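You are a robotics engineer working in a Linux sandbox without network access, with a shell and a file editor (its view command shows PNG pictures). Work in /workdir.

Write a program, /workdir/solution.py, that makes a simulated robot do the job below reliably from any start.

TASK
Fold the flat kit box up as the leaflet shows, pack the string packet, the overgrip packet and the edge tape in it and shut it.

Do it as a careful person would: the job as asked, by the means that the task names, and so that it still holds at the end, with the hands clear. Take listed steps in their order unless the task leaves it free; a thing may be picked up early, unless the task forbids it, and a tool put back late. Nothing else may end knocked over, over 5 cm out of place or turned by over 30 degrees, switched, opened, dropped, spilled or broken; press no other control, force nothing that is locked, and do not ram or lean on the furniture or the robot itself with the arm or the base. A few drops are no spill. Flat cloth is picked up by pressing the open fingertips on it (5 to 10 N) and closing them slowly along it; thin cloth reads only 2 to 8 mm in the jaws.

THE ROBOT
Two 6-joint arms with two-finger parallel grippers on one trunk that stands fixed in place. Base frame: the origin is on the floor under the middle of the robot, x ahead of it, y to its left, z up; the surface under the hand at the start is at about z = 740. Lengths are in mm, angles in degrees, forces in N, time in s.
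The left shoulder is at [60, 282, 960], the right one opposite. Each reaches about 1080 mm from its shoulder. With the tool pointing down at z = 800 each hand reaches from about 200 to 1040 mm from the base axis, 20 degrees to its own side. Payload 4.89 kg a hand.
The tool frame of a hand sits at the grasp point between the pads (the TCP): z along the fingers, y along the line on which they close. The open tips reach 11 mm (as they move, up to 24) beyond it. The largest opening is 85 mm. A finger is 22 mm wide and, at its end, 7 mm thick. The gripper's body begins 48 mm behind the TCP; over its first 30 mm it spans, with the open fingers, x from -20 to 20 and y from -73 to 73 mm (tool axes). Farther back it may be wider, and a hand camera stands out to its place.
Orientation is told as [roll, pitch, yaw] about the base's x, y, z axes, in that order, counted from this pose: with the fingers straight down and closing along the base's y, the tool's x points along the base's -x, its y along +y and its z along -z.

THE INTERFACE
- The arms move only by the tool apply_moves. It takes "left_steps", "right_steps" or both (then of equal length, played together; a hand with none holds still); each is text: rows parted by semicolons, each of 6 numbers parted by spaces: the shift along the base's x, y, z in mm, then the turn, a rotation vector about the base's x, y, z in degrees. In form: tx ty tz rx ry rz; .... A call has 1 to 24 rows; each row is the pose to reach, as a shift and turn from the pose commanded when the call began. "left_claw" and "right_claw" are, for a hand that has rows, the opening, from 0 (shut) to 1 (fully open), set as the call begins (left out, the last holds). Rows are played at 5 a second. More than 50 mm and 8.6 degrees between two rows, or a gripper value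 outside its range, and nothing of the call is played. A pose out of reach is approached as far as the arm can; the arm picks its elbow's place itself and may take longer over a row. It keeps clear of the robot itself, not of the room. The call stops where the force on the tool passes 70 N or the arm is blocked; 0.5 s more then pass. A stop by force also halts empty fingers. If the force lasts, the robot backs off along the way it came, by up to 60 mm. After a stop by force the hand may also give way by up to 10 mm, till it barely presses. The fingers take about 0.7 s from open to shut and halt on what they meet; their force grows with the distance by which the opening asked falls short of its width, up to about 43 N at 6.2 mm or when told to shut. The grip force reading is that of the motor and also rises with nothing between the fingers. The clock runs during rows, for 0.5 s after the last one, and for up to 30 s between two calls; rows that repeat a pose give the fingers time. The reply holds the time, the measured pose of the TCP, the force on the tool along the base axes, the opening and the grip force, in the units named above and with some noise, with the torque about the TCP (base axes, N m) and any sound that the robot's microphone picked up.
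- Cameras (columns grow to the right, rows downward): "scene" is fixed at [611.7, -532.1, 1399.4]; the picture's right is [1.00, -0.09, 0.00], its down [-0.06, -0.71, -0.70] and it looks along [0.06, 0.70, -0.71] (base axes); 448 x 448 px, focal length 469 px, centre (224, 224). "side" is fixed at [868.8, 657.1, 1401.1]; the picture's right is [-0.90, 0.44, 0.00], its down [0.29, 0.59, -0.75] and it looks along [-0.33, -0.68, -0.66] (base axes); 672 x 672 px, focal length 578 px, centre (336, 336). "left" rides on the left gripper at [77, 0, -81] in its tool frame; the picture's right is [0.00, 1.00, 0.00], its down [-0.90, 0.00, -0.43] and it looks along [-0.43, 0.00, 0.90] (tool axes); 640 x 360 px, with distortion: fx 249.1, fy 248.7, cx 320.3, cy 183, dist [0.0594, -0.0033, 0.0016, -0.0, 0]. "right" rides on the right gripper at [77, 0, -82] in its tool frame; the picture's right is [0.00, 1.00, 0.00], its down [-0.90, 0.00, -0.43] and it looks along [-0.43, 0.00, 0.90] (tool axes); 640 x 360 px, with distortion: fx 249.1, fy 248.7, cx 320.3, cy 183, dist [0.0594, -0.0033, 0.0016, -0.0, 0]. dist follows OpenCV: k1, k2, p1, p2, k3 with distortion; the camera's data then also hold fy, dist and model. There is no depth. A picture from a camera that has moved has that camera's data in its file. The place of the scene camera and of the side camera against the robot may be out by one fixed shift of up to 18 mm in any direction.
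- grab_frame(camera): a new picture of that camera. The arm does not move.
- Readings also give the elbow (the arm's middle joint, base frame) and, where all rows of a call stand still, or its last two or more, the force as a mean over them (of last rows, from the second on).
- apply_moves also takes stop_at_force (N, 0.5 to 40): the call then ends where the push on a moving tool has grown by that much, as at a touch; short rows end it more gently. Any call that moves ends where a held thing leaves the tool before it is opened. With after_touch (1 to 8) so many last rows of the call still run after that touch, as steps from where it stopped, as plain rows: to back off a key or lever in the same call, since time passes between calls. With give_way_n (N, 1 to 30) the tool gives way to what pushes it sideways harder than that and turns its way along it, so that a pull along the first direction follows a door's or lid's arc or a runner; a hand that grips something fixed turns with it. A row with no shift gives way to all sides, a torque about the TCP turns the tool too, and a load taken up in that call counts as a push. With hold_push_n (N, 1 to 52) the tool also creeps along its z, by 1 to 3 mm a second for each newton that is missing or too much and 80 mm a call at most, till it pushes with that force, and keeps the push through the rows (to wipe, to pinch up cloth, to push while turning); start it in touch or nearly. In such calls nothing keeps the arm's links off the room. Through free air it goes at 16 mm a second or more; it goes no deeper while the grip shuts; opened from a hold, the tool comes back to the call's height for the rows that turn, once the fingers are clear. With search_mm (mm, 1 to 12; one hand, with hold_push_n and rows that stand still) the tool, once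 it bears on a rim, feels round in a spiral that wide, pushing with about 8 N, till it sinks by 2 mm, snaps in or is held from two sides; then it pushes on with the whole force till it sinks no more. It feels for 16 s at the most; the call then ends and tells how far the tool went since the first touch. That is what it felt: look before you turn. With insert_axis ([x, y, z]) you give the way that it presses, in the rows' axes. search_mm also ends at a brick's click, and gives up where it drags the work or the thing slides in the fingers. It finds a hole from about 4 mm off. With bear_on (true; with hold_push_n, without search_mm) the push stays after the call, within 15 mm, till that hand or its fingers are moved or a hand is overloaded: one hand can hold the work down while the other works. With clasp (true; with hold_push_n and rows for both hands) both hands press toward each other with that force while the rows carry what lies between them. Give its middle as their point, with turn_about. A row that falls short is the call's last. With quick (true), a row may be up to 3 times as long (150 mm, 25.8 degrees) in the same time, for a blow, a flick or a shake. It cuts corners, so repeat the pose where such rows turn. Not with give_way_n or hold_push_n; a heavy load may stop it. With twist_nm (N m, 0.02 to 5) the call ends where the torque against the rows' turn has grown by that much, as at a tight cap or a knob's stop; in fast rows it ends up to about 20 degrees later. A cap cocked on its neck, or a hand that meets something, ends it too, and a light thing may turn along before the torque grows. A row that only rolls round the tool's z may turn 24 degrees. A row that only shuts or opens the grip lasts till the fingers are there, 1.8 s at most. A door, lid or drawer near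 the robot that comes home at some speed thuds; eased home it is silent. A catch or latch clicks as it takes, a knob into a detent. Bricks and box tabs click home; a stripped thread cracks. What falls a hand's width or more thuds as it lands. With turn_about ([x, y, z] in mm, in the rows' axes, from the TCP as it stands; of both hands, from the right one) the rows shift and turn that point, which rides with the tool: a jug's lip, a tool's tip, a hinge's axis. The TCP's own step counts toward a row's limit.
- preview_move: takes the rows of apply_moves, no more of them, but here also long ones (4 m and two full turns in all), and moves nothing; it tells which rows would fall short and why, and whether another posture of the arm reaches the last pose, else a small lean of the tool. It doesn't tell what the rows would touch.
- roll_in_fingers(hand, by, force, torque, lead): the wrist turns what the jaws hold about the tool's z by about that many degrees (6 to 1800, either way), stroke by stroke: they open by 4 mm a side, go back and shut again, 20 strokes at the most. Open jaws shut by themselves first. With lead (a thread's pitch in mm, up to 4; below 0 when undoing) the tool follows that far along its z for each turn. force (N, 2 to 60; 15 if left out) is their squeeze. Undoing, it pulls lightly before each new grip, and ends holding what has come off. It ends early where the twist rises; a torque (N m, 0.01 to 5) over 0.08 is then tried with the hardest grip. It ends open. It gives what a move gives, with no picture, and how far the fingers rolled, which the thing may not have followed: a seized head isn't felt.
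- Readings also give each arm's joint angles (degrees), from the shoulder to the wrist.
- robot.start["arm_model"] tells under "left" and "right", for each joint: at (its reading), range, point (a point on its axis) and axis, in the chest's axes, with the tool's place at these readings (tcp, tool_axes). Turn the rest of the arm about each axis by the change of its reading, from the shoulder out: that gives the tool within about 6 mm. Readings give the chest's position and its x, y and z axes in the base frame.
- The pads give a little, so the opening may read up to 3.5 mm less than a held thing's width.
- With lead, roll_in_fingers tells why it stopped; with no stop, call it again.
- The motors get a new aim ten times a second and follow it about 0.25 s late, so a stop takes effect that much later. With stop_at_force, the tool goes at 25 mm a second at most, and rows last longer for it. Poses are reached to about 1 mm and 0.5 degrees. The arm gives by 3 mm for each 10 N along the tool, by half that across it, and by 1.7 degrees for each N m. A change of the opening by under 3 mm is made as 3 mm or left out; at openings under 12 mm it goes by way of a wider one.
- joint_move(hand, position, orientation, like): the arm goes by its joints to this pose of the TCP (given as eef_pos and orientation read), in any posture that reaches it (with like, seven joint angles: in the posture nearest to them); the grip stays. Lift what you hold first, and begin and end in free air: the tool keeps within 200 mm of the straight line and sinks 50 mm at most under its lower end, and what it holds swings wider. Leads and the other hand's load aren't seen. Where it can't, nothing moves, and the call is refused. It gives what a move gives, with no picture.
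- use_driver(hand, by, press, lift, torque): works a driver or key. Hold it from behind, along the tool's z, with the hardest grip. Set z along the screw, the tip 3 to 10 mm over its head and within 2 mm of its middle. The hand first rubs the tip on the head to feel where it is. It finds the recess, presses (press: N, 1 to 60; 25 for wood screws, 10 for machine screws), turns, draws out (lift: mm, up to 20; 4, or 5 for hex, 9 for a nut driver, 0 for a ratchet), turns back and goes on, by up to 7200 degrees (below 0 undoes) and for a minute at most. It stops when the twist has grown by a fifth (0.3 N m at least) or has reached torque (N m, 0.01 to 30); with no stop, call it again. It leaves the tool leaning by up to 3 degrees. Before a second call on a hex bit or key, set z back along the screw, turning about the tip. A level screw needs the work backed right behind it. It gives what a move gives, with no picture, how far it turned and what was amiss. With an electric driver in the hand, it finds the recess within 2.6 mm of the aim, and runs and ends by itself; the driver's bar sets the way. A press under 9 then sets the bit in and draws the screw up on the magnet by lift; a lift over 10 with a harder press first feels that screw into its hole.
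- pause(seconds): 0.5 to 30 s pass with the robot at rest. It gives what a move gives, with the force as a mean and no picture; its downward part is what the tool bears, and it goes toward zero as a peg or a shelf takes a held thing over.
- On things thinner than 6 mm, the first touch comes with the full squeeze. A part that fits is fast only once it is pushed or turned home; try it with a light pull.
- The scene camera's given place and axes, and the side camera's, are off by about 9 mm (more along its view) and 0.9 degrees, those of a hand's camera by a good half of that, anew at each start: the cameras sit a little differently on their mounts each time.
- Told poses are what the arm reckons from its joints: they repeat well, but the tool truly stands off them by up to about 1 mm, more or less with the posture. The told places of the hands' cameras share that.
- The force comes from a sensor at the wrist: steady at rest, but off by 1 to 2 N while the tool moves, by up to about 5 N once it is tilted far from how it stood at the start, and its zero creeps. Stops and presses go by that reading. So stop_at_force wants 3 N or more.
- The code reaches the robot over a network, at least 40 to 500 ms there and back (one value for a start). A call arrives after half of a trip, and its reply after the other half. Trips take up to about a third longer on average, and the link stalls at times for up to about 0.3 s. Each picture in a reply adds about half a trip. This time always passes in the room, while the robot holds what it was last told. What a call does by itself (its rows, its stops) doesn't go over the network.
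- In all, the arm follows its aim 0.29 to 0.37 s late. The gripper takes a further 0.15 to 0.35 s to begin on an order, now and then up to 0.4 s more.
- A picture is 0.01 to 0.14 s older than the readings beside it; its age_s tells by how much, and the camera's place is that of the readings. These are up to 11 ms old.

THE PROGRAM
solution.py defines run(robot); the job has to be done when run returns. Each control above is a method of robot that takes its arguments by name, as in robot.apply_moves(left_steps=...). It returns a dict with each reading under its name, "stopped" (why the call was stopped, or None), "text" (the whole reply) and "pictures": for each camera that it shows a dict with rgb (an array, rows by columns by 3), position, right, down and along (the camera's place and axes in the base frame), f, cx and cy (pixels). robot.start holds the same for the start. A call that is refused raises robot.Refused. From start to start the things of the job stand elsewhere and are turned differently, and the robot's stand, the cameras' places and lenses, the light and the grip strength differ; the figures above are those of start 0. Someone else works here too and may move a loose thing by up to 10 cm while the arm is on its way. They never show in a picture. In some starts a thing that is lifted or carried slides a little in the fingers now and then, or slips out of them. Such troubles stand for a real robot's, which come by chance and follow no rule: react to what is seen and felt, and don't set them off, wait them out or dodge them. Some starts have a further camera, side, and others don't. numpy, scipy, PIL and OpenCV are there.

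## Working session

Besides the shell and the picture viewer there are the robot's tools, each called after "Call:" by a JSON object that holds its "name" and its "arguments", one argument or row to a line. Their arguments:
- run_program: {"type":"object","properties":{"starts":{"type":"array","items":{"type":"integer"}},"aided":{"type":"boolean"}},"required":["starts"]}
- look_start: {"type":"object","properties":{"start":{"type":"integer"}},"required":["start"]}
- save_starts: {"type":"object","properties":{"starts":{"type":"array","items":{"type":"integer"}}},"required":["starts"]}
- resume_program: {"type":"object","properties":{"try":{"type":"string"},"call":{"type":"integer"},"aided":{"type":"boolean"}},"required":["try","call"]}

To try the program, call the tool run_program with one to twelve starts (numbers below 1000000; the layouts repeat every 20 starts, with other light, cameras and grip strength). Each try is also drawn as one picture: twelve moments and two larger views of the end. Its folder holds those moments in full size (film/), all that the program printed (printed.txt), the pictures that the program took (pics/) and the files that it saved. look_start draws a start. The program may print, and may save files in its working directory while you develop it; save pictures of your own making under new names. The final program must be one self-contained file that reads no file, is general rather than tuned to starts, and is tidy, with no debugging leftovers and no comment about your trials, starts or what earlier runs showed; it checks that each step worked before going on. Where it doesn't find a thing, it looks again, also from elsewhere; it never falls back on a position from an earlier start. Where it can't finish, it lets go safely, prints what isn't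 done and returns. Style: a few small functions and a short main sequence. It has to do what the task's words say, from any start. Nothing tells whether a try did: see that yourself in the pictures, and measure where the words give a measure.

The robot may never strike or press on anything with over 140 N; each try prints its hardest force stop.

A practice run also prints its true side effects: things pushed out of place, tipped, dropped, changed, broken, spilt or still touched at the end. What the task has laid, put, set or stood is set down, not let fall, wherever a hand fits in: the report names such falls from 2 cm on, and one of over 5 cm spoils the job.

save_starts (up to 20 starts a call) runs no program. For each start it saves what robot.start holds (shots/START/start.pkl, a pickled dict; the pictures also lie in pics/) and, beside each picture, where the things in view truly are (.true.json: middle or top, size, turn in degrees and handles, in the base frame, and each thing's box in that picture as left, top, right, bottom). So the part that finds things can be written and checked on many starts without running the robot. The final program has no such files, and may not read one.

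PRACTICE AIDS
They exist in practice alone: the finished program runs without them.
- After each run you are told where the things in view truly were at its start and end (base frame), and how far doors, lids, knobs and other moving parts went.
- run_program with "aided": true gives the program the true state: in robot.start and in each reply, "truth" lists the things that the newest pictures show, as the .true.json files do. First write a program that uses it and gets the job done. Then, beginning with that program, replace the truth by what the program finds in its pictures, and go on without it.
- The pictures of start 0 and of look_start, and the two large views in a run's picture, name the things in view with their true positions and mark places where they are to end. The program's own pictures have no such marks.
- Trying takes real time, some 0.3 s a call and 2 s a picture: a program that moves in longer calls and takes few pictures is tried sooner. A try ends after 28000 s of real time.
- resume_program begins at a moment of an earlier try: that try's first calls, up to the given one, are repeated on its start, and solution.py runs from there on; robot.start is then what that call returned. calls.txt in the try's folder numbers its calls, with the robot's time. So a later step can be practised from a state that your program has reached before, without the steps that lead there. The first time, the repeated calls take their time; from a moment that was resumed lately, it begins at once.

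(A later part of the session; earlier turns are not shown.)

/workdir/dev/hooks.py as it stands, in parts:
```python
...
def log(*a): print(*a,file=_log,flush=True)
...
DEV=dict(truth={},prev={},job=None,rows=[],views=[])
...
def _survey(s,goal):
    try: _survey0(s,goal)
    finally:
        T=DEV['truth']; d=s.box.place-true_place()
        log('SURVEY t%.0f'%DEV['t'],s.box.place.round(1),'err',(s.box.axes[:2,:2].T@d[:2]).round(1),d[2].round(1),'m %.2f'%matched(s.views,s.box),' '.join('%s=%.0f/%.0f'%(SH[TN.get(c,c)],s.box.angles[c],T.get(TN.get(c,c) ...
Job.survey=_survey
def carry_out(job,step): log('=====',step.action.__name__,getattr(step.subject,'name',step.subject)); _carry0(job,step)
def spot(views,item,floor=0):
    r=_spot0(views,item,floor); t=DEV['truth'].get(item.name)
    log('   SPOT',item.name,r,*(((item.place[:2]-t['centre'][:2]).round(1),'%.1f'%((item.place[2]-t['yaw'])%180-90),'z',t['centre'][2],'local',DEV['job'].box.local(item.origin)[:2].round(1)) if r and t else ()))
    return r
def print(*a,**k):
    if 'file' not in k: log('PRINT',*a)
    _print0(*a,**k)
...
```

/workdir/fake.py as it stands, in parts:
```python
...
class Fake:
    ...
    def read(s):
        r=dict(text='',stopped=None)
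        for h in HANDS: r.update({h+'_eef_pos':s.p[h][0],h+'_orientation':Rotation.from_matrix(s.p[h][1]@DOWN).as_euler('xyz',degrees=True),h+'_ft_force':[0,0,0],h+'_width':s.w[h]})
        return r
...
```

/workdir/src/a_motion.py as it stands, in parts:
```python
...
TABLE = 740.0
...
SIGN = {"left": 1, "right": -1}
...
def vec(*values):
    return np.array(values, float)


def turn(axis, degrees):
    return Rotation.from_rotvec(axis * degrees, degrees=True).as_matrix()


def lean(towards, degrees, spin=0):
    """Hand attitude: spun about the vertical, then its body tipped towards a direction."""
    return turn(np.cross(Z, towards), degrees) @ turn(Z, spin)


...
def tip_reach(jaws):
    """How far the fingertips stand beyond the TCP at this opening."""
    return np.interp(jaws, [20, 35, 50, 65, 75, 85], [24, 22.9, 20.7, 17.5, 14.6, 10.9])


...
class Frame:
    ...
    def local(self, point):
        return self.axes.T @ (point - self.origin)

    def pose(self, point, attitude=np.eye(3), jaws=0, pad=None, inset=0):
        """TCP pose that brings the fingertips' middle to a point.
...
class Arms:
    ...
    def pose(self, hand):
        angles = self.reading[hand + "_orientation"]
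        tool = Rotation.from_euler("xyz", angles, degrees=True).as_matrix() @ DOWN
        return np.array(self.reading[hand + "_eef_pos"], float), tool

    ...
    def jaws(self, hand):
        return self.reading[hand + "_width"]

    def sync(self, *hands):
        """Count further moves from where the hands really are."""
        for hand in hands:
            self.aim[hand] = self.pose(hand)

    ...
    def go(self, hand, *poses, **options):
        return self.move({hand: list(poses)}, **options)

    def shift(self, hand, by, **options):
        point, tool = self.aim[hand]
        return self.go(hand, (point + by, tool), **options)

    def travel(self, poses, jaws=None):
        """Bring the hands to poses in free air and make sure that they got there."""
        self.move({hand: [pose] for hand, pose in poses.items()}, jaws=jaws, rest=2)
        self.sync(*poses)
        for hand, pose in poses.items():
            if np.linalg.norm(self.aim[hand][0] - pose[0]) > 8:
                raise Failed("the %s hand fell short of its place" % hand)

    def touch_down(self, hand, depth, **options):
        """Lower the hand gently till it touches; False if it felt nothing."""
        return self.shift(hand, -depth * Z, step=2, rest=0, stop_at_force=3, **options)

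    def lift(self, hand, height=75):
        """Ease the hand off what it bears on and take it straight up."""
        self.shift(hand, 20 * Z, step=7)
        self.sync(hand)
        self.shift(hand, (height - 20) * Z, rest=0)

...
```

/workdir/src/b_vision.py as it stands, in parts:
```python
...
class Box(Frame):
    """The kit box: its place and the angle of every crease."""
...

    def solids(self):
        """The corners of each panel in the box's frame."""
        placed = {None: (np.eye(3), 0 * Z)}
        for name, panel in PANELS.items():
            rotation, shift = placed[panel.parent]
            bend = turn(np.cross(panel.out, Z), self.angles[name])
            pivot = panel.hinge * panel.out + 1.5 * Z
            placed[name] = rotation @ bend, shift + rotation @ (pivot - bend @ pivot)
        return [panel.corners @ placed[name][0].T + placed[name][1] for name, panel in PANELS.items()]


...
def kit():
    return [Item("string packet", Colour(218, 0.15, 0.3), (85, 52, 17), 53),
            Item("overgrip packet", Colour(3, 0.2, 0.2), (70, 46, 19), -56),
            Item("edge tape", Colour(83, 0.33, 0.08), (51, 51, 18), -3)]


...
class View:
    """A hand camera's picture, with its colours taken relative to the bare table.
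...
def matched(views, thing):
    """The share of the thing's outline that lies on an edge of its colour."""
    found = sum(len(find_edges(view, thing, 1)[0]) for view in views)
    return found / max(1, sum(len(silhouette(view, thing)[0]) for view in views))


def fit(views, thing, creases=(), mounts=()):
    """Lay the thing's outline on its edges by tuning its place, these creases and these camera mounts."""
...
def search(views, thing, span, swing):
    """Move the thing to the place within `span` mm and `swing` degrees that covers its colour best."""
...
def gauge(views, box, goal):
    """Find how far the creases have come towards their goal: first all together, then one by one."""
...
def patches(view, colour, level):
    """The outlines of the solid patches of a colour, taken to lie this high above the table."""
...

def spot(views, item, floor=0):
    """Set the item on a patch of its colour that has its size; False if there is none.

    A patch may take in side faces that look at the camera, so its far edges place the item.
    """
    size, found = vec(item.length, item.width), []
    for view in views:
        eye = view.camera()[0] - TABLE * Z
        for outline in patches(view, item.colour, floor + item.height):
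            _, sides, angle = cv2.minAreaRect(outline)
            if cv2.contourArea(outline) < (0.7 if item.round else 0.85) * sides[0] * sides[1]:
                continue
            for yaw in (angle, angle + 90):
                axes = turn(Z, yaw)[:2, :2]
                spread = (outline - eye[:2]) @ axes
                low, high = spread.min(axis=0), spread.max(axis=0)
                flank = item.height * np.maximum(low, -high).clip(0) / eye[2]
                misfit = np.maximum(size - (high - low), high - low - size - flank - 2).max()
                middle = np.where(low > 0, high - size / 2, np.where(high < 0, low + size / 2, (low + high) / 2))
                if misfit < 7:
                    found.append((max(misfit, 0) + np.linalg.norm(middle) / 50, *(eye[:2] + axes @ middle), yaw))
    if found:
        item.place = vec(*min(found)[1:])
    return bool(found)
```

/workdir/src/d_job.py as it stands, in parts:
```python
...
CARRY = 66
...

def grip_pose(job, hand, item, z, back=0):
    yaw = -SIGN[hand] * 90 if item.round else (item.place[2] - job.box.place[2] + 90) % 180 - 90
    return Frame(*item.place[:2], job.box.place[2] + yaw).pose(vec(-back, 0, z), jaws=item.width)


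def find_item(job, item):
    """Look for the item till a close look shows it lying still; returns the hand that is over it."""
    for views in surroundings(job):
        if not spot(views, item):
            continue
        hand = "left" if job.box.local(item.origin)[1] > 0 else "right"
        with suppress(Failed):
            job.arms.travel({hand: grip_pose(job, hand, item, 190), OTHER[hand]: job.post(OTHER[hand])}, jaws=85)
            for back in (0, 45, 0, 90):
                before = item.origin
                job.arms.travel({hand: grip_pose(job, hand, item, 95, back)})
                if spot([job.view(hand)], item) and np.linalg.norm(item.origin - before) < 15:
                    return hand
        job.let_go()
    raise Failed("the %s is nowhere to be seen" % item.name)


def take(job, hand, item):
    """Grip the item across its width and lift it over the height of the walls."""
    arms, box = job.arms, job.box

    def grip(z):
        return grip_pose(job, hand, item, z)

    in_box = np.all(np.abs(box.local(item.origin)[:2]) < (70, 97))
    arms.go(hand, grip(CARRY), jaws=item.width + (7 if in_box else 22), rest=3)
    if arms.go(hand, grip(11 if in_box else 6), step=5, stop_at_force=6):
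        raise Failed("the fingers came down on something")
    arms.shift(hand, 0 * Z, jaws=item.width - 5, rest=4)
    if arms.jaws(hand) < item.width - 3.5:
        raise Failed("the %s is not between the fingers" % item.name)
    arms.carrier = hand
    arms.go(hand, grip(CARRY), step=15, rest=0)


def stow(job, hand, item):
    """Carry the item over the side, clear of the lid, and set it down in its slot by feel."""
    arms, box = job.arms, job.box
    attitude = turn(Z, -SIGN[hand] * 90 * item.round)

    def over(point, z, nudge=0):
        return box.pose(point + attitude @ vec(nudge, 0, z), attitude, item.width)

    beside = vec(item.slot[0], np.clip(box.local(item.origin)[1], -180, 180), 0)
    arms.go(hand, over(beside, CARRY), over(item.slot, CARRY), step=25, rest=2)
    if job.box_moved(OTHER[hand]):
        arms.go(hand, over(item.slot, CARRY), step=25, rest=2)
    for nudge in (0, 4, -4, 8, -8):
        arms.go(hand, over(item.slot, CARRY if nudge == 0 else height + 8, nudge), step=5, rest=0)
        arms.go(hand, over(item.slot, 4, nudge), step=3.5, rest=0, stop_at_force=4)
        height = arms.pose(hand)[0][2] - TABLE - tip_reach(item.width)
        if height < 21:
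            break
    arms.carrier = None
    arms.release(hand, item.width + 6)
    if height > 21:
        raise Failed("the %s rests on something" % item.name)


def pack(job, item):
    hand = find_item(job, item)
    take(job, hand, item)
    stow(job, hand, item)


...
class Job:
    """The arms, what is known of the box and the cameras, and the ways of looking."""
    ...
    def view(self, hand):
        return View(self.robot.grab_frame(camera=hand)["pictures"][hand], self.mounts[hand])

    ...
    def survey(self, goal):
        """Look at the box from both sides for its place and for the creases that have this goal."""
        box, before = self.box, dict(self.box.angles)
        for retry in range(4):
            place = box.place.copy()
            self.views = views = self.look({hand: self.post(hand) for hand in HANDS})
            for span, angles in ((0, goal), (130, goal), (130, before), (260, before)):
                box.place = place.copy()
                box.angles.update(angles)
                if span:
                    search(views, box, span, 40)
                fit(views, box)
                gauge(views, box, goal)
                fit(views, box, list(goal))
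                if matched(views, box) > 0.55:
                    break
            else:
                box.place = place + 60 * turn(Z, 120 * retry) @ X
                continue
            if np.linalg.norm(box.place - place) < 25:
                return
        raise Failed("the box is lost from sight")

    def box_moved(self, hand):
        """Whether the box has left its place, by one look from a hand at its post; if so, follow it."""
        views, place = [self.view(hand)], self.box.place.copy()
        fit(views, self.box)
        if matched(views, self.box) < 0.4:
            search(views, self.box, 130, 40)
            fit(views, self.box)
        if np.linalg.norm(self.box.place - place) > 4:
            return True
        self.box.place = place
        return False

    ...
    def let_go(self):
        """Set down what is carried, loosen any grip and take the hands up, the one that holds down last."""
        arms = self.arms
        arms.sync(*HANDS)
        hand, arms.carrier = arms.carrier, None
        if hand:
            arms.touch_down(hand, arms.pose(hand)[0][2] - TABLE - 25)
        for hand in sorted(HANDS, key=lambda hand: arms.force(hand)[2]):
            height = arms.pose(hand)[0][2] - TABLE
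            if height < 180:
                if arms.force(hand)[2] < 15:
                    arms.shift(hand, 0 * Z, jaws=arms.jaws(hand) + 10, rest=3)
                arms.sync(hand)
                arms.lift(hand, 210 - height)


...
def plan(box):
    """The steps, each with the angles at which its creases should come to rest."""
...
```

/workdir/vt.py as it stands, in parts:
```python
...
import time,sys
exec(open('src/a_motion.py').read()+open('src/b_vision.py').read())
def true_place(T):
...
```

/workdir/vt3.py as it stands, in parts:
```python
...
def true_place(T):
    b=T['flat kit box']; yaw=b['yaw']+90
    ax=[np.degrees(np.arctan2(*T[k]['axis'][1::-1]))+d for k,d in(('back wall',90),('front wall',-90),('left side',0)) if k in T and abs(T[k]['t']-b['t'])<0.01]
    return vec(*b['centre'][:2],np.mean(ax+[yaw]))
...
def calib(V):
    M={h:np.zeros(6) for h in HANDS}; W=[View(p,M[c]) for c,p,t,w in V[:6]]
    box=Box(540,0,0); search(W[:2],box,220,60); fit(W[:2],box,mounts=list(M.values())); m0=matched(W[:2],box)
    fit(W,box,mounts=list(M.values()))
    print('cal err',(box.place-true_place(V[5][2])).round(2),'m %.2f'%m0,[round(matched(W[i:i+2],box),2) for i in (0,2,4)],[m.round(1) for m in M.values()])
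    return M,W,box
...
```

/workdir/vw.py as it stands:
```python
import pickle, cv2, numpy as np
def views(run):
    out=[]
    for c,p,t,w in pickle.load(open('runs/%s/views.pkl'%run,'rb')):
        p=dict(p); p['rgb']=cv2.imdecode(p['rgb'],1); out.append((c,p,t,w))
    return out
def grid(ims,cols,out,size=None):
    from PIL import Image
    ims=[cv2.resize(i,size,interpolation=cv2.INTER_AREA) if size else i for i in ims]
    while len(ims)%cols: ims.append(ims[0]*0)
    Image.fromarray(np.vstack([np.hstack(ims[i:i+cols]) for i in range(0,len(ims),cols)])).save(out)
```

```bash
cd /workdir && cp -r src src_034 && python3 - <<'E'
s=open('src/b_vision.py').read()
s=s.replace('''    def solids(self):
        """The corners''','''    def loose(self):
        """The crease that a touch can shift for good, with its angle: the back wall, once it is raised."""
        return {name: angle for name, angle in self.angles.items() if name == "back wall" and angle}

    def contains(self, item):
        return np.all(np.abs(self.local(item.origin)[:2]) < (70, 97))

    def adjoins(self, item):
        return np.all(np.abs(self.local(item.origin)[:2] - (80, 0)) < (190, 150))

    def solids(self):
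        """The corners''')
s=s.replace("def spot(views, item, floor=0):","def spot(views, item, floor=0, slack=7):")
s=s.replace("(0.7 if item.round else 0.85) * sides[0] * sides[1]","(0.7 if item.round or slack > 7 else 0.85) * sides[0] * sides[1]")
s=s.replace("if misfit < 7:","if misfit < slack:")
open('src/b_vision.py','w').write(s)

s=open('src/d_job.py').read()
s=s.replace('''def grip_pose(''','''def sight(job, views, item):
    """Spot the item; at the box it may lean on a wall or be half hidden, and so look out of shape."""
    return spot(views, item) or spot(views, item, slack=30) and job.box.adjoins(item)


def hand_for(job, item):
    return "left" if job.box.local(item.origin)[1] > 0 else "right"


def drag_clear(job, item):
    """Draw the item away from the wall under the shut fingertips, so that it lies flat and free."""
    arms, box, hand = job.arms, job.box, hand_for(job, item)
    side, inside, point = SIGN[hand], box.contains(item), box.local(item.origin) + 20 * Z
    attitude = lean(side * Y, 0 if inside else 25, -side * 90)
    arms.travel({hand: box.pose(point + 110 * attitude @ Z, attitude)}, jaws=0)
    arms.go(hand, box.pose(point + 60 * attitude @ Z, attitude), rest=0)
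    arms.go(hand, box.pose(point - 22 * attitude @ Z, attitude), step=3, rest=0, stop_at_force=3)
    by = item.slot * 0.6 - point if inside else (side * 195 - point[1]) * Y
    arms.shift(hand, box.axes @ (by * [1, 1, 0]), step=4, hold_push_n=5, insert_axis=[0, 0, -1])
    arms.sync(hand)
    arms.lift(hand)


def grip_pose(''')
s=s.replace('''        if not spot(views, item):
            continue
        hand = "left" if job.box.local(item.origin)[1] > 0 else "right"
''','''        if not sight(job, views, item):
            continue
        hand = hand_for(job, item)
''')
s=s.replace("if spot([job.view(hand)], item) and","if sight(job, [job.view(hand)], item) and")
s=s.replace('''    arms, box = job.arms, job.box

    def grip(z):
        return grip_pose(job, hand, item, z)

    in_box = np.all(np.abs(box.local(item.origin)[:2]) < (70, 97))
''','''    arms, in_box = job.arms, job.box.contains(item)

    def grip(z):
        return grip_pose(job, hand, item, z)

''')
s=s.replace('''    if arms.go(hand, grip(11 if in_box else 6), step=5, stop_at_force=6):
''','''    arms.go(hand, grip(11 if in_box else 6), step=5, stop_at_force=6)
    if arms.height(hand) > (35 if in_box else 15):
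''')
s=s.replace("height = arms.pose(hand)[0][2] - TABLE - tip_reach(item.width)","height = arms.height(hand)")
s=s.replace('''def pack(job, item):
''','''def pack(job, item):
    if sight(job, job.views, item) and job.box.adjoins(item) and not (item.round and job.box.contains(item)):
        drag_clear(job, item)
        job.survey({})
''')
s=s.replace('''        box, before = self.box, dict(self.box.angles)
''','''        box, before, goal = self.box, dict(self.box.angles), {**self.box.loose(), **goal}
''')
s=s.replace('''        fit(views, self.box)
        if matched(views, self.box) < 0.4:
            search(views, self.box, 130, 40)
            fit(views, self.box)
''','''        fit(views, self.box, list(self.box.loose()))
        if matched(views, self.box) < 0.4:
            gauge(views, self.box, self.box.loose())
            search(views, self.box, 130, 40)
            fit(views, self.box, list(self.box.loose()))
''')
s=s.replace('''            arms.touch_down(hand, arms.pose(hand)[0][2] - TABLE - 25)
''','''            arms.touch_down(hand, arms.height(hand) - 4)
''')
s=s.replace('''            height = arms.pose(hand)[0][2] - TABLE
            if height < 180:''','''            height = arms.height(hand)
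            if height < 160:''').replace("arms.lift(hand, 210 - height)","arms.lift(hand, 190 - height)")
open('src/d_job.py','w').write(s)
s=open('src/a_motion.py').read()
s=s.replace('''    def sync(self''','''    def height(self, hand):
        """How high the fingertips are above the table."""
        point, tool = self.pose(hand)
        return point[2] + tip_reach(self.jaws(hand)) * tool[2, 2] - TABLE

    def sync(self''')
open('src/a_motion.py','w').write(s)
h=open('dev/hooks.py').read()
h=h.replace("def spot(views,item,floor=0):\n    r=_spot0(views,item,floor)","def spot(views,item,floor=0,slack=7):\n    r=_spot0(views,item,floor,slack)").replace("log('   SPOT',item.name,r,","log('   SPOT',item.name[:3],slack,r,").replace("for c in goal))\nJob.survey","for c in {**s.box.loose(),**goal}))\nJob.survey")
open('dev/hooks.py','w').write(h)
E
grep -n "SURVEY.*BW=3" runs/034_start40/log.txt | head -1 | cut -c1-120; grep -n "grab_frame" runs/034_start40/calls.txt | sed -n 33,38p | cut -c1-100; python3 - <<'E'
from vt3 import *
V=views('034_start40'); M,W,box=calib(V); print({h:m.round(2).tolist() for h,m in M.items()})
E
```

```text
239:SURVEY t484 [520.7 113.8  -8.7] err [-1.4  0.6] 0.4 m 0.87 BW=36/35
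242:242 446.7 s grab_frame
244:244 449.1 s grab_frame
262:262 484.6 s grab_frame
263:263 484.7 s grab_frame
266:266 489.8 s grab_frame
272:272 502.1 s grab_frame
cal err [-0.45  0.61 -0.11] m 0.92 [0.92, 0.67, 0.96] [array([-4.1,  1.3, -3.7, -0.1, -0.1,  0.2]), array([-3.4, -2.6, -3.8, -0.1, -0.1, -0.3])]
{'left': [-4.05, 1.25, -3.67, -0.11, -0.1, 0.19], 'right': [-3.35, -2.64, -3.83, -0.12, -0.15, -0.34]}
```

```bash
cd /workdir && cat > dev/res.py <<'E'

# ---- resume harness: box folded, back wall raised
def resumed(robot):
    job=Job(robot); job.mounts={'left': vec(-4.05, 1.25, -3.67, -0.11, -0.1, 0.19), 'right': vec(-3.35, -2.64, -3.83, -0.12, -0.15, -0.34)}
    job.box=Box(520.7,113.8,-8.7); steps=plan(Box(560,107,-9))
    for s in steps[:10]: job.box.angles.update(s.goal)
    job.survey({}); return job,steps[10:]
def state(job,item):
    t=DEV['truth'].get(item.name); return '%s at %s yaw %.0f'%(item.name[:3],job.box.local(vec(*t['centre'])).round(),t['yaw']+90-job.box.place[2])
def drop_case(job,step,u,v,yaw=0):
    item=step.subject; log('##### CASE',item.name,u,v,yaw); arms=job.arms
    hand=find_item(job,item); take(job,hand,item); att=turn(Z,-SIGN[hand]*90*item.round+yaw)
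    here=job.box.local(item.origin); arms.go(hand,job.box.pose(vec(8,np.clip(here[1],-180,180),CARRY),att,item.width),job.box.pose(vec(8,v,CARRY),att,item.width),job.box.pose(vec(u,v,CARRY),att,item.width),step=25,rest=2)
    arms.carrier=None; arms.shift(hand,0*Z,jaws=item.width+10,rest=3); job.let_go(); job.survey({})
    a=state(job,item); t0=DEV['t']
    try: carry_out(job,step); ok='OK'
    except Failed as e: ok='FAILED %s'%e
    log('RESULT',u,v,yaw,'|',a,'->',state(job,item),ok,'%.0fs'%(DEV['t']-t0))
    return ok=='OK'
E
cat > dev/r2.py <<'E'
def _run(robot):
    job,steps=resumed(robot)
    for step,cases in zip(steps,([(8,135),(8,112),(8,100,15),(8,90),(8,76),(8,53)],[(8,-112,-20),(8,-100),(8,-92),(8,-80,15)],[(8,-112),(8,-100),(8,-85),(8,-56),(8,-30)])):
        for c in cases:
            if not drop_case(job,step,*c): return
    carry_out(job,steps[3])
E
./mk3 dev/hooks.py dev/res.py dev/r2.py
```

```text
(no output)
```

Call:
{"name": "resume_program", "arguments": {
  "try": "034_start40",
  "call": 263,
  "aided": true
}}

```text
start 40: the program ran to its end; ended at 921 s after 271 calls; force stops 0; side effects: string packet was let fall 4 cm into its place; picture: runs/035_start40/film.png
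truly, at the start (base frame, mm): flat kit box middle [560.0, 107.0, 741.0], turned -99.0 degrees; string packet middle [609.0, 364.0, 748.0], turned -127.0 degrees; flat kit box inside top [562.0, 107.0, 743.0], turned -99.0 degrees; overgrip packet middle [600.0, -195.0, 749.0], turned -121.0 degrees; edge tape middle [686.0, -179.0, 749.0], turned -91.0 degrees; flat kit box left side middle [580.0, 224.0, 741.0], turned to 0.0 degrees (shut 90.0, open 0.0); flat kit box left back ear middle [669.0, 209.0, 741.0], turned to 0.0 degrees (shut 90.0, open 0.0); flat kit box left front ear middle [488.0, 239.0, 741.0], turned to -0.0 degrees (shut 90.0, open 0.0); flat kit box right side middle [541.0, -9.0, 741.0], turned to 0.0 degrees (shut 90.0, open 0.0); flat kit box left lid wing middle [755.0, 185.0, 741.0], turned to 0.0 degrees (shut 90.0, open 0.0); flat kit box right back ear middle [630.0, -24.0, 741.0], turned to 0.0 degrees (shut 90.0, open 0.0); flat kit box right front ear middle [450.0, 6.0, 741.0], turned to -0.0 degrees (shut 90.0, open 0.0); flat kit box back wall middle [650.0, 92.0, 741.0], turned to -0.0 degrees (shut 90.0, open 0.0); flat kit box right lid wing middle [719.0, -29.0, 741.0], turned to 0.0 degrees (shut 90.0, open 0.0)
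truly, at the end (base frame, mm): flat kit box middle [541.0, 46.0, 741.0], turned -97.0 degrees; string packet middle [553.0, 100.0, 769.0], turned -4.0 degrees; flat kit box inside top [542.0, 45.0, 743.0], turned -97.0 degrees; overgrip packet middle [600.0, -195.0, 749.0], turned -121.0 degrees; edge tape middle [686.0, -179.0, 749.0], turned -91.0 degrees; flat kit box left lid wing middle [705.0, 118.0, 812.0], turned to 93.2 degrees (shut 90.0, open 0.0); flat kit box right lid wing middle [684.0, -63.0, 812.0], turned to 93.5 degrees (shut 90.0, open 0.0); flat kit box right back ear middle [599.0, -34.0, 763.0], turned to 86.9 degrees (shut 90.0, open 0.0); flat kit box left back ear middle [616.0, 109.0, 762.0], turned to 87.3 degrees (shut 90.0, open 0.0); flat kit box right side middle [529.0, -51.0, 763.0], turned to 89.1 degrees (shut 90.0, open 0.0); flat kit box left side middle [552.0, 141.0, 763.0], turned to 91.8 degrees (shut 90.0, open 0.0); flat kit box lid middle [700.0, 26.0, 797.0], turned to -0.2 degrees (shut 90.0, open 0.0); flat kit box right front ear middle [467.0, -16.0, 763.0], turned to 89.5 degrees (shut 90.0, open 0.0); flat kit box left front ear middle [483.0, 122.0, 762.0], turned to 89.6 degrees (shut 90.0, open 0.0); flat kit box lid flap middle [753.0, 20.0, 847.0], turned to 65.4 degrees (shut 90.0, open 0.0); flat kit box back wall middle [628.0, 35.0, 753.0], turned to 31.3 degrees (shut 90.0, open 0.0)
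truly, parts that move: flat kit box left side turns from 90 (shut) to 0 (open) degrees: 0 at the start, 0 to 144.5 on the way, 91.8 at the end; flat kit box left back ear turns from 90 (shut) to 0 (open) degrees: 0 at the start, -22.1 to 168.1 on the way, 87.3 at the end; flat kit box left front ear turns from 90 (shut) to 0 (open) degrees: -0 at the start, -22.2 to 167.4 on the way, 89.6 at the end; flat kit box right side turns from 90 (shut) to 0 (open) degrees: 0 at the start, 0 to 144.7 on the way, 89.1 at the end; flat kit box left lid wing turns from 90 (shut) to 0 (open) degrees: 0 at the start, 0 to 172 on the way, 93.2 at the end; flat kit box right back ear turns from 90 (shut) to 0 (open) degrees: 0 at the start, -22.6 to 167.9 on the way, 86.9 at the end; flat kit box right front ear turns from 90 (shut) to 0 (open) degrees: -0 at the start, -22.7 to 166.4 on the way, 89.5 at the end; flat kit box back wall turns from 90 (shut) to 0 (open) degrees: -0 at the start, -0.4 to 85.2 on the way, 31.3 at the end
Trouble with 'pack the string packet': the string packet is not between the fingers
Trouble with 'pack the string packet': the string packet is not between the fingers
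Trouble with 'pack the string packet': the string packet is not between the fingers
Trouble with 'pack the string packet': the fingers came down on something
```

```bash
cd /workdir && grep -h RESULT runs/035_start40/log.txt; awk '/CASE/{n++} n==4' runs/035_start40/log.txt | grep -E "drag|RESULT|SURVEY|PRINT|SPOT|str\(" | grep -v "^lift" | cut -c1-150 | head -30
```

```text
RESULT 8 135 0 | str at [  8. 136.   8.] yaw 2 -> str at [ 8. 53. 11.] yaw -1 OK 46s
RESULT 8 112 0 | str at [  5. 166.   8.] yaw 181 -> str at [ 8. 53. 11.] yaw 180 OK 28s
RESULT 8 100 15 | str at [  0. 156.   8.] yaw 2 -> str at [ 9. 52. 11.] yaw 0 OK 28s
RESULT 8 90 0 | str at [ 7. 42. 11.] yaw 181 -> str at [ 7. 52. 11.] yaw 181 OK 42s
RESULT 8 76 0 | str at [ 6. 71. 28.] yaw 180 -> str at [ 5. 55. 29.] yaw 93 FAILED could not pack the string packet 161s
   SPOT str 7 True [-1. -1.] -0.0 z 751.0 local [ 7.8 51.3]
   SPOT str 7 True [1.7 0.1] -0.3 z 751.0 local [10.2 52.8]
take<drop_case t680 l(9.9 52.1 66.4) F(0.7 0.3 -1.3) w51 | str(8.6 52.5 66.0)y0
drop_case t682 l(8.1 89.4 66.2) F(0.7 0.0 -0.4) w51 | str(6.5 89.6 66.0)y0
drop_case t684 l(8.2 89.4 68.6) F(0.7 -0.3 -0.4) w62 | str(7.1 43.1 11.0)y180
SURVEY t692 [522.9 120.4  -9.5] err [0.8 0.6] 0.3 m 0.80 BW=36/34
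   SPOT str 7 True [-1.3 -1.9] 0.1 z 751.0 local [ 6.2 40.3]
drag_clear<pack t694 l(6.2 40.4 129.6) F(0.8 -0.2 -0.7) w0 | 
drag_clear<pack t696 l(5.8 40.2 80.6) F(0.6 0.0 -0.6) w0 | 
drag_clear<pack t701 l(6.5 40.2 19.8) F(1.2 0.0 -0.1) w0 | 
drag_clear<pack t702 l(4.6 32.4 19.4) F(0.1 2.4 4.8) w0 | BW=34 box(522.0 117.0 -9.8) str(6.7 39.2 11.0)y181
SURVEY t707 [522.1 116.9  -9.3] err [ 0.1 -0.1] 0.5 m 0.81 BW=35/34
   SPOT str 7 True [-1.5 -1.6] -0.3 z 751.0 local [ 6. 40.]
   SPOT str 7 True [1.3 0.1] -0.2 z 751.0 local [ 8.5 42.1]
take<pack t721 l(8.1 42.1 65.3) F(0.2 0.0 -1.4) w51 | str(7.2 41.8 66.0)y180
stow<pack t722 l(7.7 53.1 66.2) F(0.7 0.2 -1.4) w51 | str(6.4 52.8 67.0)y180
stow<pack t728 l(8.2 52.8 11.1) F(1.0 -0.0 -0.3) w51 | str(7.4 53.0 12.0)y180
SURVEY t734 [522.2 118.6  -9.5] err [0.1 0.6] 0.3 m 0.79 BW=35/33
   SPOT str 7 True [-0.7  0.3] -0.3 z 751.0 local [ 6.5 52.6]
RESULT 8 90 0 | str at [ 7. 42. 11.] yaw 181 -> str at [ 7. 52. 11.] yaw 181 OK 42s
```

```bash
cd /workdir && awk '/CASE/{n++} n==5' runs/035_start40/log.txt | grep -E "drag|PRINT|SPOT|str\(|^take" | grep -v "^lift" | cut -c1-140 | sed -n 8,24p; python3 - <<'E'
from vw import *
V=views('035_start40'); n=len(V)
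idx=[i for i,v in enumerate(V) if abs(v[2]['string packet']['centre'][2]-768)<3]
print(idx[:12],[V[i][3][:6] for i in idx[:12]])
grid([V[i][1]['rgb'] for i in (idx[0],idx[1],idx[4],idx[-2])],2,'pics/tmp.png',(480,270))
E
```

```text
drop_case t751 l(7.3 75.9 68.2) F(0.5 -0.3 -1.0) w62 | str(6.1 71.4 28.0)y180
   SPOT str 7 False
   SPOT str 30 True [-6.1  5. ] 0.9 z 768.0 local [-0.9 74.4]
drag_clear<pack t762 l(-0.8 74.4 129.9) F(1.2 -0.2 -1.2) w0 | 
drag_clear<pack t762 l(-1.7 74.3 80.0) F(0.6 0.0 -1.2) w0 | 
drag_clear<pack t765 l(-1.0 74.2 51.8) F(0.8 -0.7 -0.2) w0 | 
drag_clear<pack t768 l(5.3 31.5 30.7) F(1.1 0.8 -0.9) w0 | box(522.0 117.0 -9.8)
   SPOT str 7 False
   SPOT str 30 True [-5.6  4. ] 0.7 z 767.0 local [-0.6 74. ]
   SPOT str 7 False
   SPOT str 30 True [28.5 -3.6] 0.6 z 767.0 local [34.3 72.2]
   SPOT str 7 False
   SPOT str 30 True [32.1 -3.7] 1.0 z 767.0 local [37.9 72.8]
take<pack t781 l(38.3 72.7 67.8) F(0.9 -0.1 -1.0) w59 | 
take<pack t784 l(38.2 72.4 12.4) F(0.4 -0.6 -0.8) w59 | 
take<pack t786 l(38.2 72.5 10.1) F(0.5 -0.4 -0.6) w47 | box(522.0 115.0 -9.1)
PRINT Trouble with 'pack the string packet': the string packet is not between the fingers
[35, 36, 37, 38, 39, 40, 41, 42, 43, 44, 45, 46] ['survey', 'survey', 'survey', 'survey', 'find_i', 'find_i', 'survey', 'survey', 'survey', 'survey', 'find_i', 'find_i']
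```

View /workdir/pics/tmp.png

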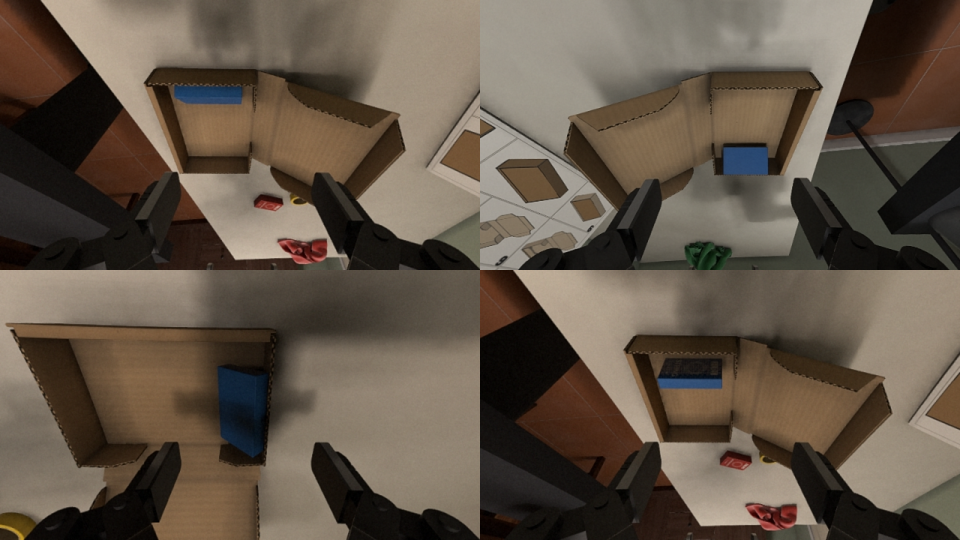

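```bash
cd /workdir && awk '/CASE/{n++} n==5' runs/035_start40/log.txt | grep -E "^drag|PRINT|SPOT.*True|str\(" | grep -v "^lift" | grep -v " 1[23][0-9].[0-9]) F\| [78][0-9].[0-9]) F.*w0" | cut -c1-130 | sed -n 14,44p
```

```text
drag_clear<pack t801 l(-10.4 77.4 54.6) F(0.4 0.3 -0.9) w0 | 
drag_clear<pack t805 l(4.4 31.7 39.5) F(0.9 0.0 -0.4) w0 | box(525.0 103.0 -8.7) str(10.6 60.7 29.0)y180
   SPOT str 30 True [-6.3  6.2] 0.4 z 769.0 local [-1.1 77.6]
   SPOT str 30 True [31.3 -2.7] 0.1 z 769.0 local [37.4 74.4]
   SPOT str 30 True [32.8 -3. ] 0.2 z 769.0 local [38.9 74.4]
PRINT Trouble with 'pack the string packet': the string packet is not between the fingers
   SPOT str 30 True [-6.3  8.1] -1.2 z 769.0 local [-2.7 79. ]
drag_clear<pack t837 l(-2.5 78.6 54.7) F(1.1 -0.1 -0.2) w0 | 
drag_clear<pack t840 l(4.4 31.8 55.0) F(0.4 0.5 4.9) w0 | box(529.0 98.0 -8.7) str(9.9 45.3 30.0)y-0
   SPOT str 30 True [-13.2  40.6] 64.2 z 769.0 local [-13.2  93.4]
   SPOT str 30 True [36.1  0.5] 65.6 z 769.0 local [41.6 61.2]
   SPOT str 30 True [  3.  -11.6] 65.2 z 769.0 local [10.8 44.2]
   SPOT str 30 True [ -6.  -10.6] 65.0 z 769.0 local [ 1.7 43.8]
PRINT Trouble with 'pack the string packet': the string packet is not between the fingers
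   SPOT str 30 True [-13.7  42. ] 64.4 z 769.0 local [-14.1  94.5]
drag_clear<pack t888 l(-14.1 94.1 44.0) F(0.7 -0.1 0.2) w0 | 
drag_clear<pack t892 l(5.1 32.4 43.9) F(0.7 1.6 3.1) w0 | LS=92 BW=31 box(540.0 41.0 -6.9) str(23.3 1.1 29.0)y124
   SPOT str 30 True [-14.9  43.4] 87.9 z 769.0 local [-14.1  96.3]
   SPOT str 30 True [36.4  1.6] 87.2 z 769.0 local [41.9 61. ]
   SPOT str 30 True [43.5 -4.9] 86.5 z 769.0 local [49.7 55.4]
PRINT Trouble with 'pack the string packet': the fingers came down on something
let_go<drop_case t914 l(49.7 55.7 41.0) F(0.3 -0.1 -1.1) w69 | box(541.0 45.0 -6.9) str(5.4 59.0 29.0)y93
```

```bash
cd /workdir && python3 - <<'E'
s=open('src/b_vision.py').read()
s=s.replace("def spot(views, item, floor=0, slack=7):","def spot(views, item, floor=0):")
s=s.replace("(0.7 if item.round or slack > 7 else 0.85)","(0.7 if item.round else 0.85)").replace("if misfit < slack:","if misfit < 7:")
s=s.replace('''    def contains(self, item):
        return np.all(np.abs(self.local(item.origin)[:2]) < (70, 97))

    def adjoins(self, item):
        return np.all(np.abs(self.local(item.origin)[:2] - (80, 0)) < (190, 150))
''','''    def contains(self, point):
        return np.all(np.abs(self.local(point)[:2]) < (70, 97))

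    def adjoins(self, point):
        return np.all(np.abs(self.local(point)[:2] - (80, 0)) < (190, 150))
''')
s=s.rstrip()+'''


def glimpse(views, item, box):
    """Set the item roughly on its colour in or against the box, however it has come to rest.

    Returns the height at which the views agree on its place, or 0 if it is not there.
    """
    found = []
    for level in range(10, 56, 3):
        seen = [sorted(patches(view, item.colour, level), key=cv2.contourArea) for view in views]
        seen = [[cv2.minAreaRect(outline)[0] for outline in outlines if cv2.contourArea(outline) > 400]
                for outlines in seen]
        seen = [[middle for middle in middles if box.adjoins(vec(*middle, TABLE))] for middles in seen]
        middles = [middles[-1] for middles in seen if middles]
        if middles:
            found.append((np.std(middles, axis=0).sum() + abs(level - 19) / 100, level, *np.mean(middles, axis=0)))
    if not found:
        return 0
    item.place = vec(*min(found)[2:], box.place[2])
    return min(found)[1]


'''
open('src/b_vision.py','w').write(s)
E
cat > vt6.py <<'E'
from vt3 import *
for run in sys.argv[1:]:
    V=views(run)
    if run[:3] in('032','033','034'): M,W,box=calib(V); V=V[32:]
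    else: M={'left': vec(-4.05, 1.25, -3.67, -0.11, -0.1, 0.19), 'right': vec(-3.35, -2.64, -3.83, -0.12, -0.15, -0.34)}
    S=[v for v in V if 'survey' in v[3]]
    for it in kit():
        out=[]
        for a,b in zip(S[::2],S[1::2]):
            T=b[2]; box=Box(*true_place(T)); t=T.get(it.name)
            if t is None or T['lid']['now']>50: continue
            lv=glimpse([View(p,M[c]) for c,p,_,_ in (a,b)],it,box); tl=box.local(vec(*t['centre']))
            if lv or abs(tl[1])<160: out.append('v%.0f,z%.0f:L%d'%(tl[1],tl[2],lv)+('(%.0f,%.0f)'%tuple((box.local(it.origin)-tl)[:2]) if lv else ''))
        if out: print(' ',it.name[:3],' '.join(out))
E
timeout 550 python3 vt6.py 035_start40 034_start50 034_start46 033_start21 032_start26 033_start38 | grep -v ^cal
```

```text
  str v136,z8:L16(-1,-0) v172,z8:L31(2,-25) v53,z11:L16(-1,-1) v166,z8:L28(2,-17) v53,z11:L16(-1,-2) v156,z8:L25(1,-7) v53,z11:L16(-1,-1) v43,z11:L16(-1,-2) v42,z11:L16(-1,-2) v53,z11:L16(-1,-1) v71,z28:L31(-4,2) v72,z27:L31(-4,1) v73,z29:L31(-4,2) v73,z29:L31(-4,2) v73,z29:L31(-4,3) v56,z29:L40(-5,-8) v56,z29:L40(-4,-7) v56,z29:L40(-3,-6) v56,z29:L40(-4,-6) v55,z29:L40(-4,-7)
  ove v-227,z9:L49(-8,78) v-227,z9:L55(-8,82)
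  str v51,z11:L19(-1,-1) v51,z11:L19(-1,-2) v51,z11:L16(-1,-3) v51,z11:L19(-1,-4) v51,z11:L19(-1,-3) v51,z11:L19(-1,-2) v51,z11:L16(-1,-3)
  ove v-56,z12:L19(-2,-3) v-56,z12:L19(-2,1) v-56,z12:L22(-1,-1) v-56,z12:L22(-1,0) v-56,z12:L22(-1,0) v-56,z12:L22(-1,-1)
  edg v-125,z9:L0 v-4,z12:L55(84,-53) v-4,z12:L19(-2,-0) v-4,z12:L22(-1,0) v-4,z12:L22(-1,-2)
  str v52,z11:L19(-0,1) v52,z11:L16(-1,-0) v52,z11:L16(-1,-1)
  ove v-229,z9:L55(28,81) v-231,z9:L55(28,81) v-55,z12:L19(-1,3) v-55,z12:L22(-1,-0)
  edg v-4,z12:L19(-1,-0)
  str v52,z11:L19(-1,-1) v52,z11:L16(-1,-2) v52,z11:L19(-1,-3)
  ove v-56,z12:L19(-2,-2) v-56,z12:L22(-1,-0)
  edg v-4,z12:L19(-2,-1)
  str v55,z11:L19(-0,-0) v55,z11:L19(-1,-1) v55,z11:L19(-1,-2) v55,z11:L19(-1,-2) v55,z11:L19(-1,-2)
  ove v-229,z9:L55(34,80) v-57,z12:L19(-1,4) v-57,z12:L19(-1,3) v-57,z12:L19(-1,3) v-57,z12:L19(-1,2)
  str v234,z8:L55(12,-86) v234,z8:L55(12,-87) v53,z11:L19(-1,-1) v53,z11:L16(-1,-2) v53,z11:L16(-1,-3) v53,z11:L19(-1,-4)
  ove v-56,z12:L19(-1,2) v-56,z12:L22(-0,-1)
  edg v-6,z12:L19(-1,-0)
```

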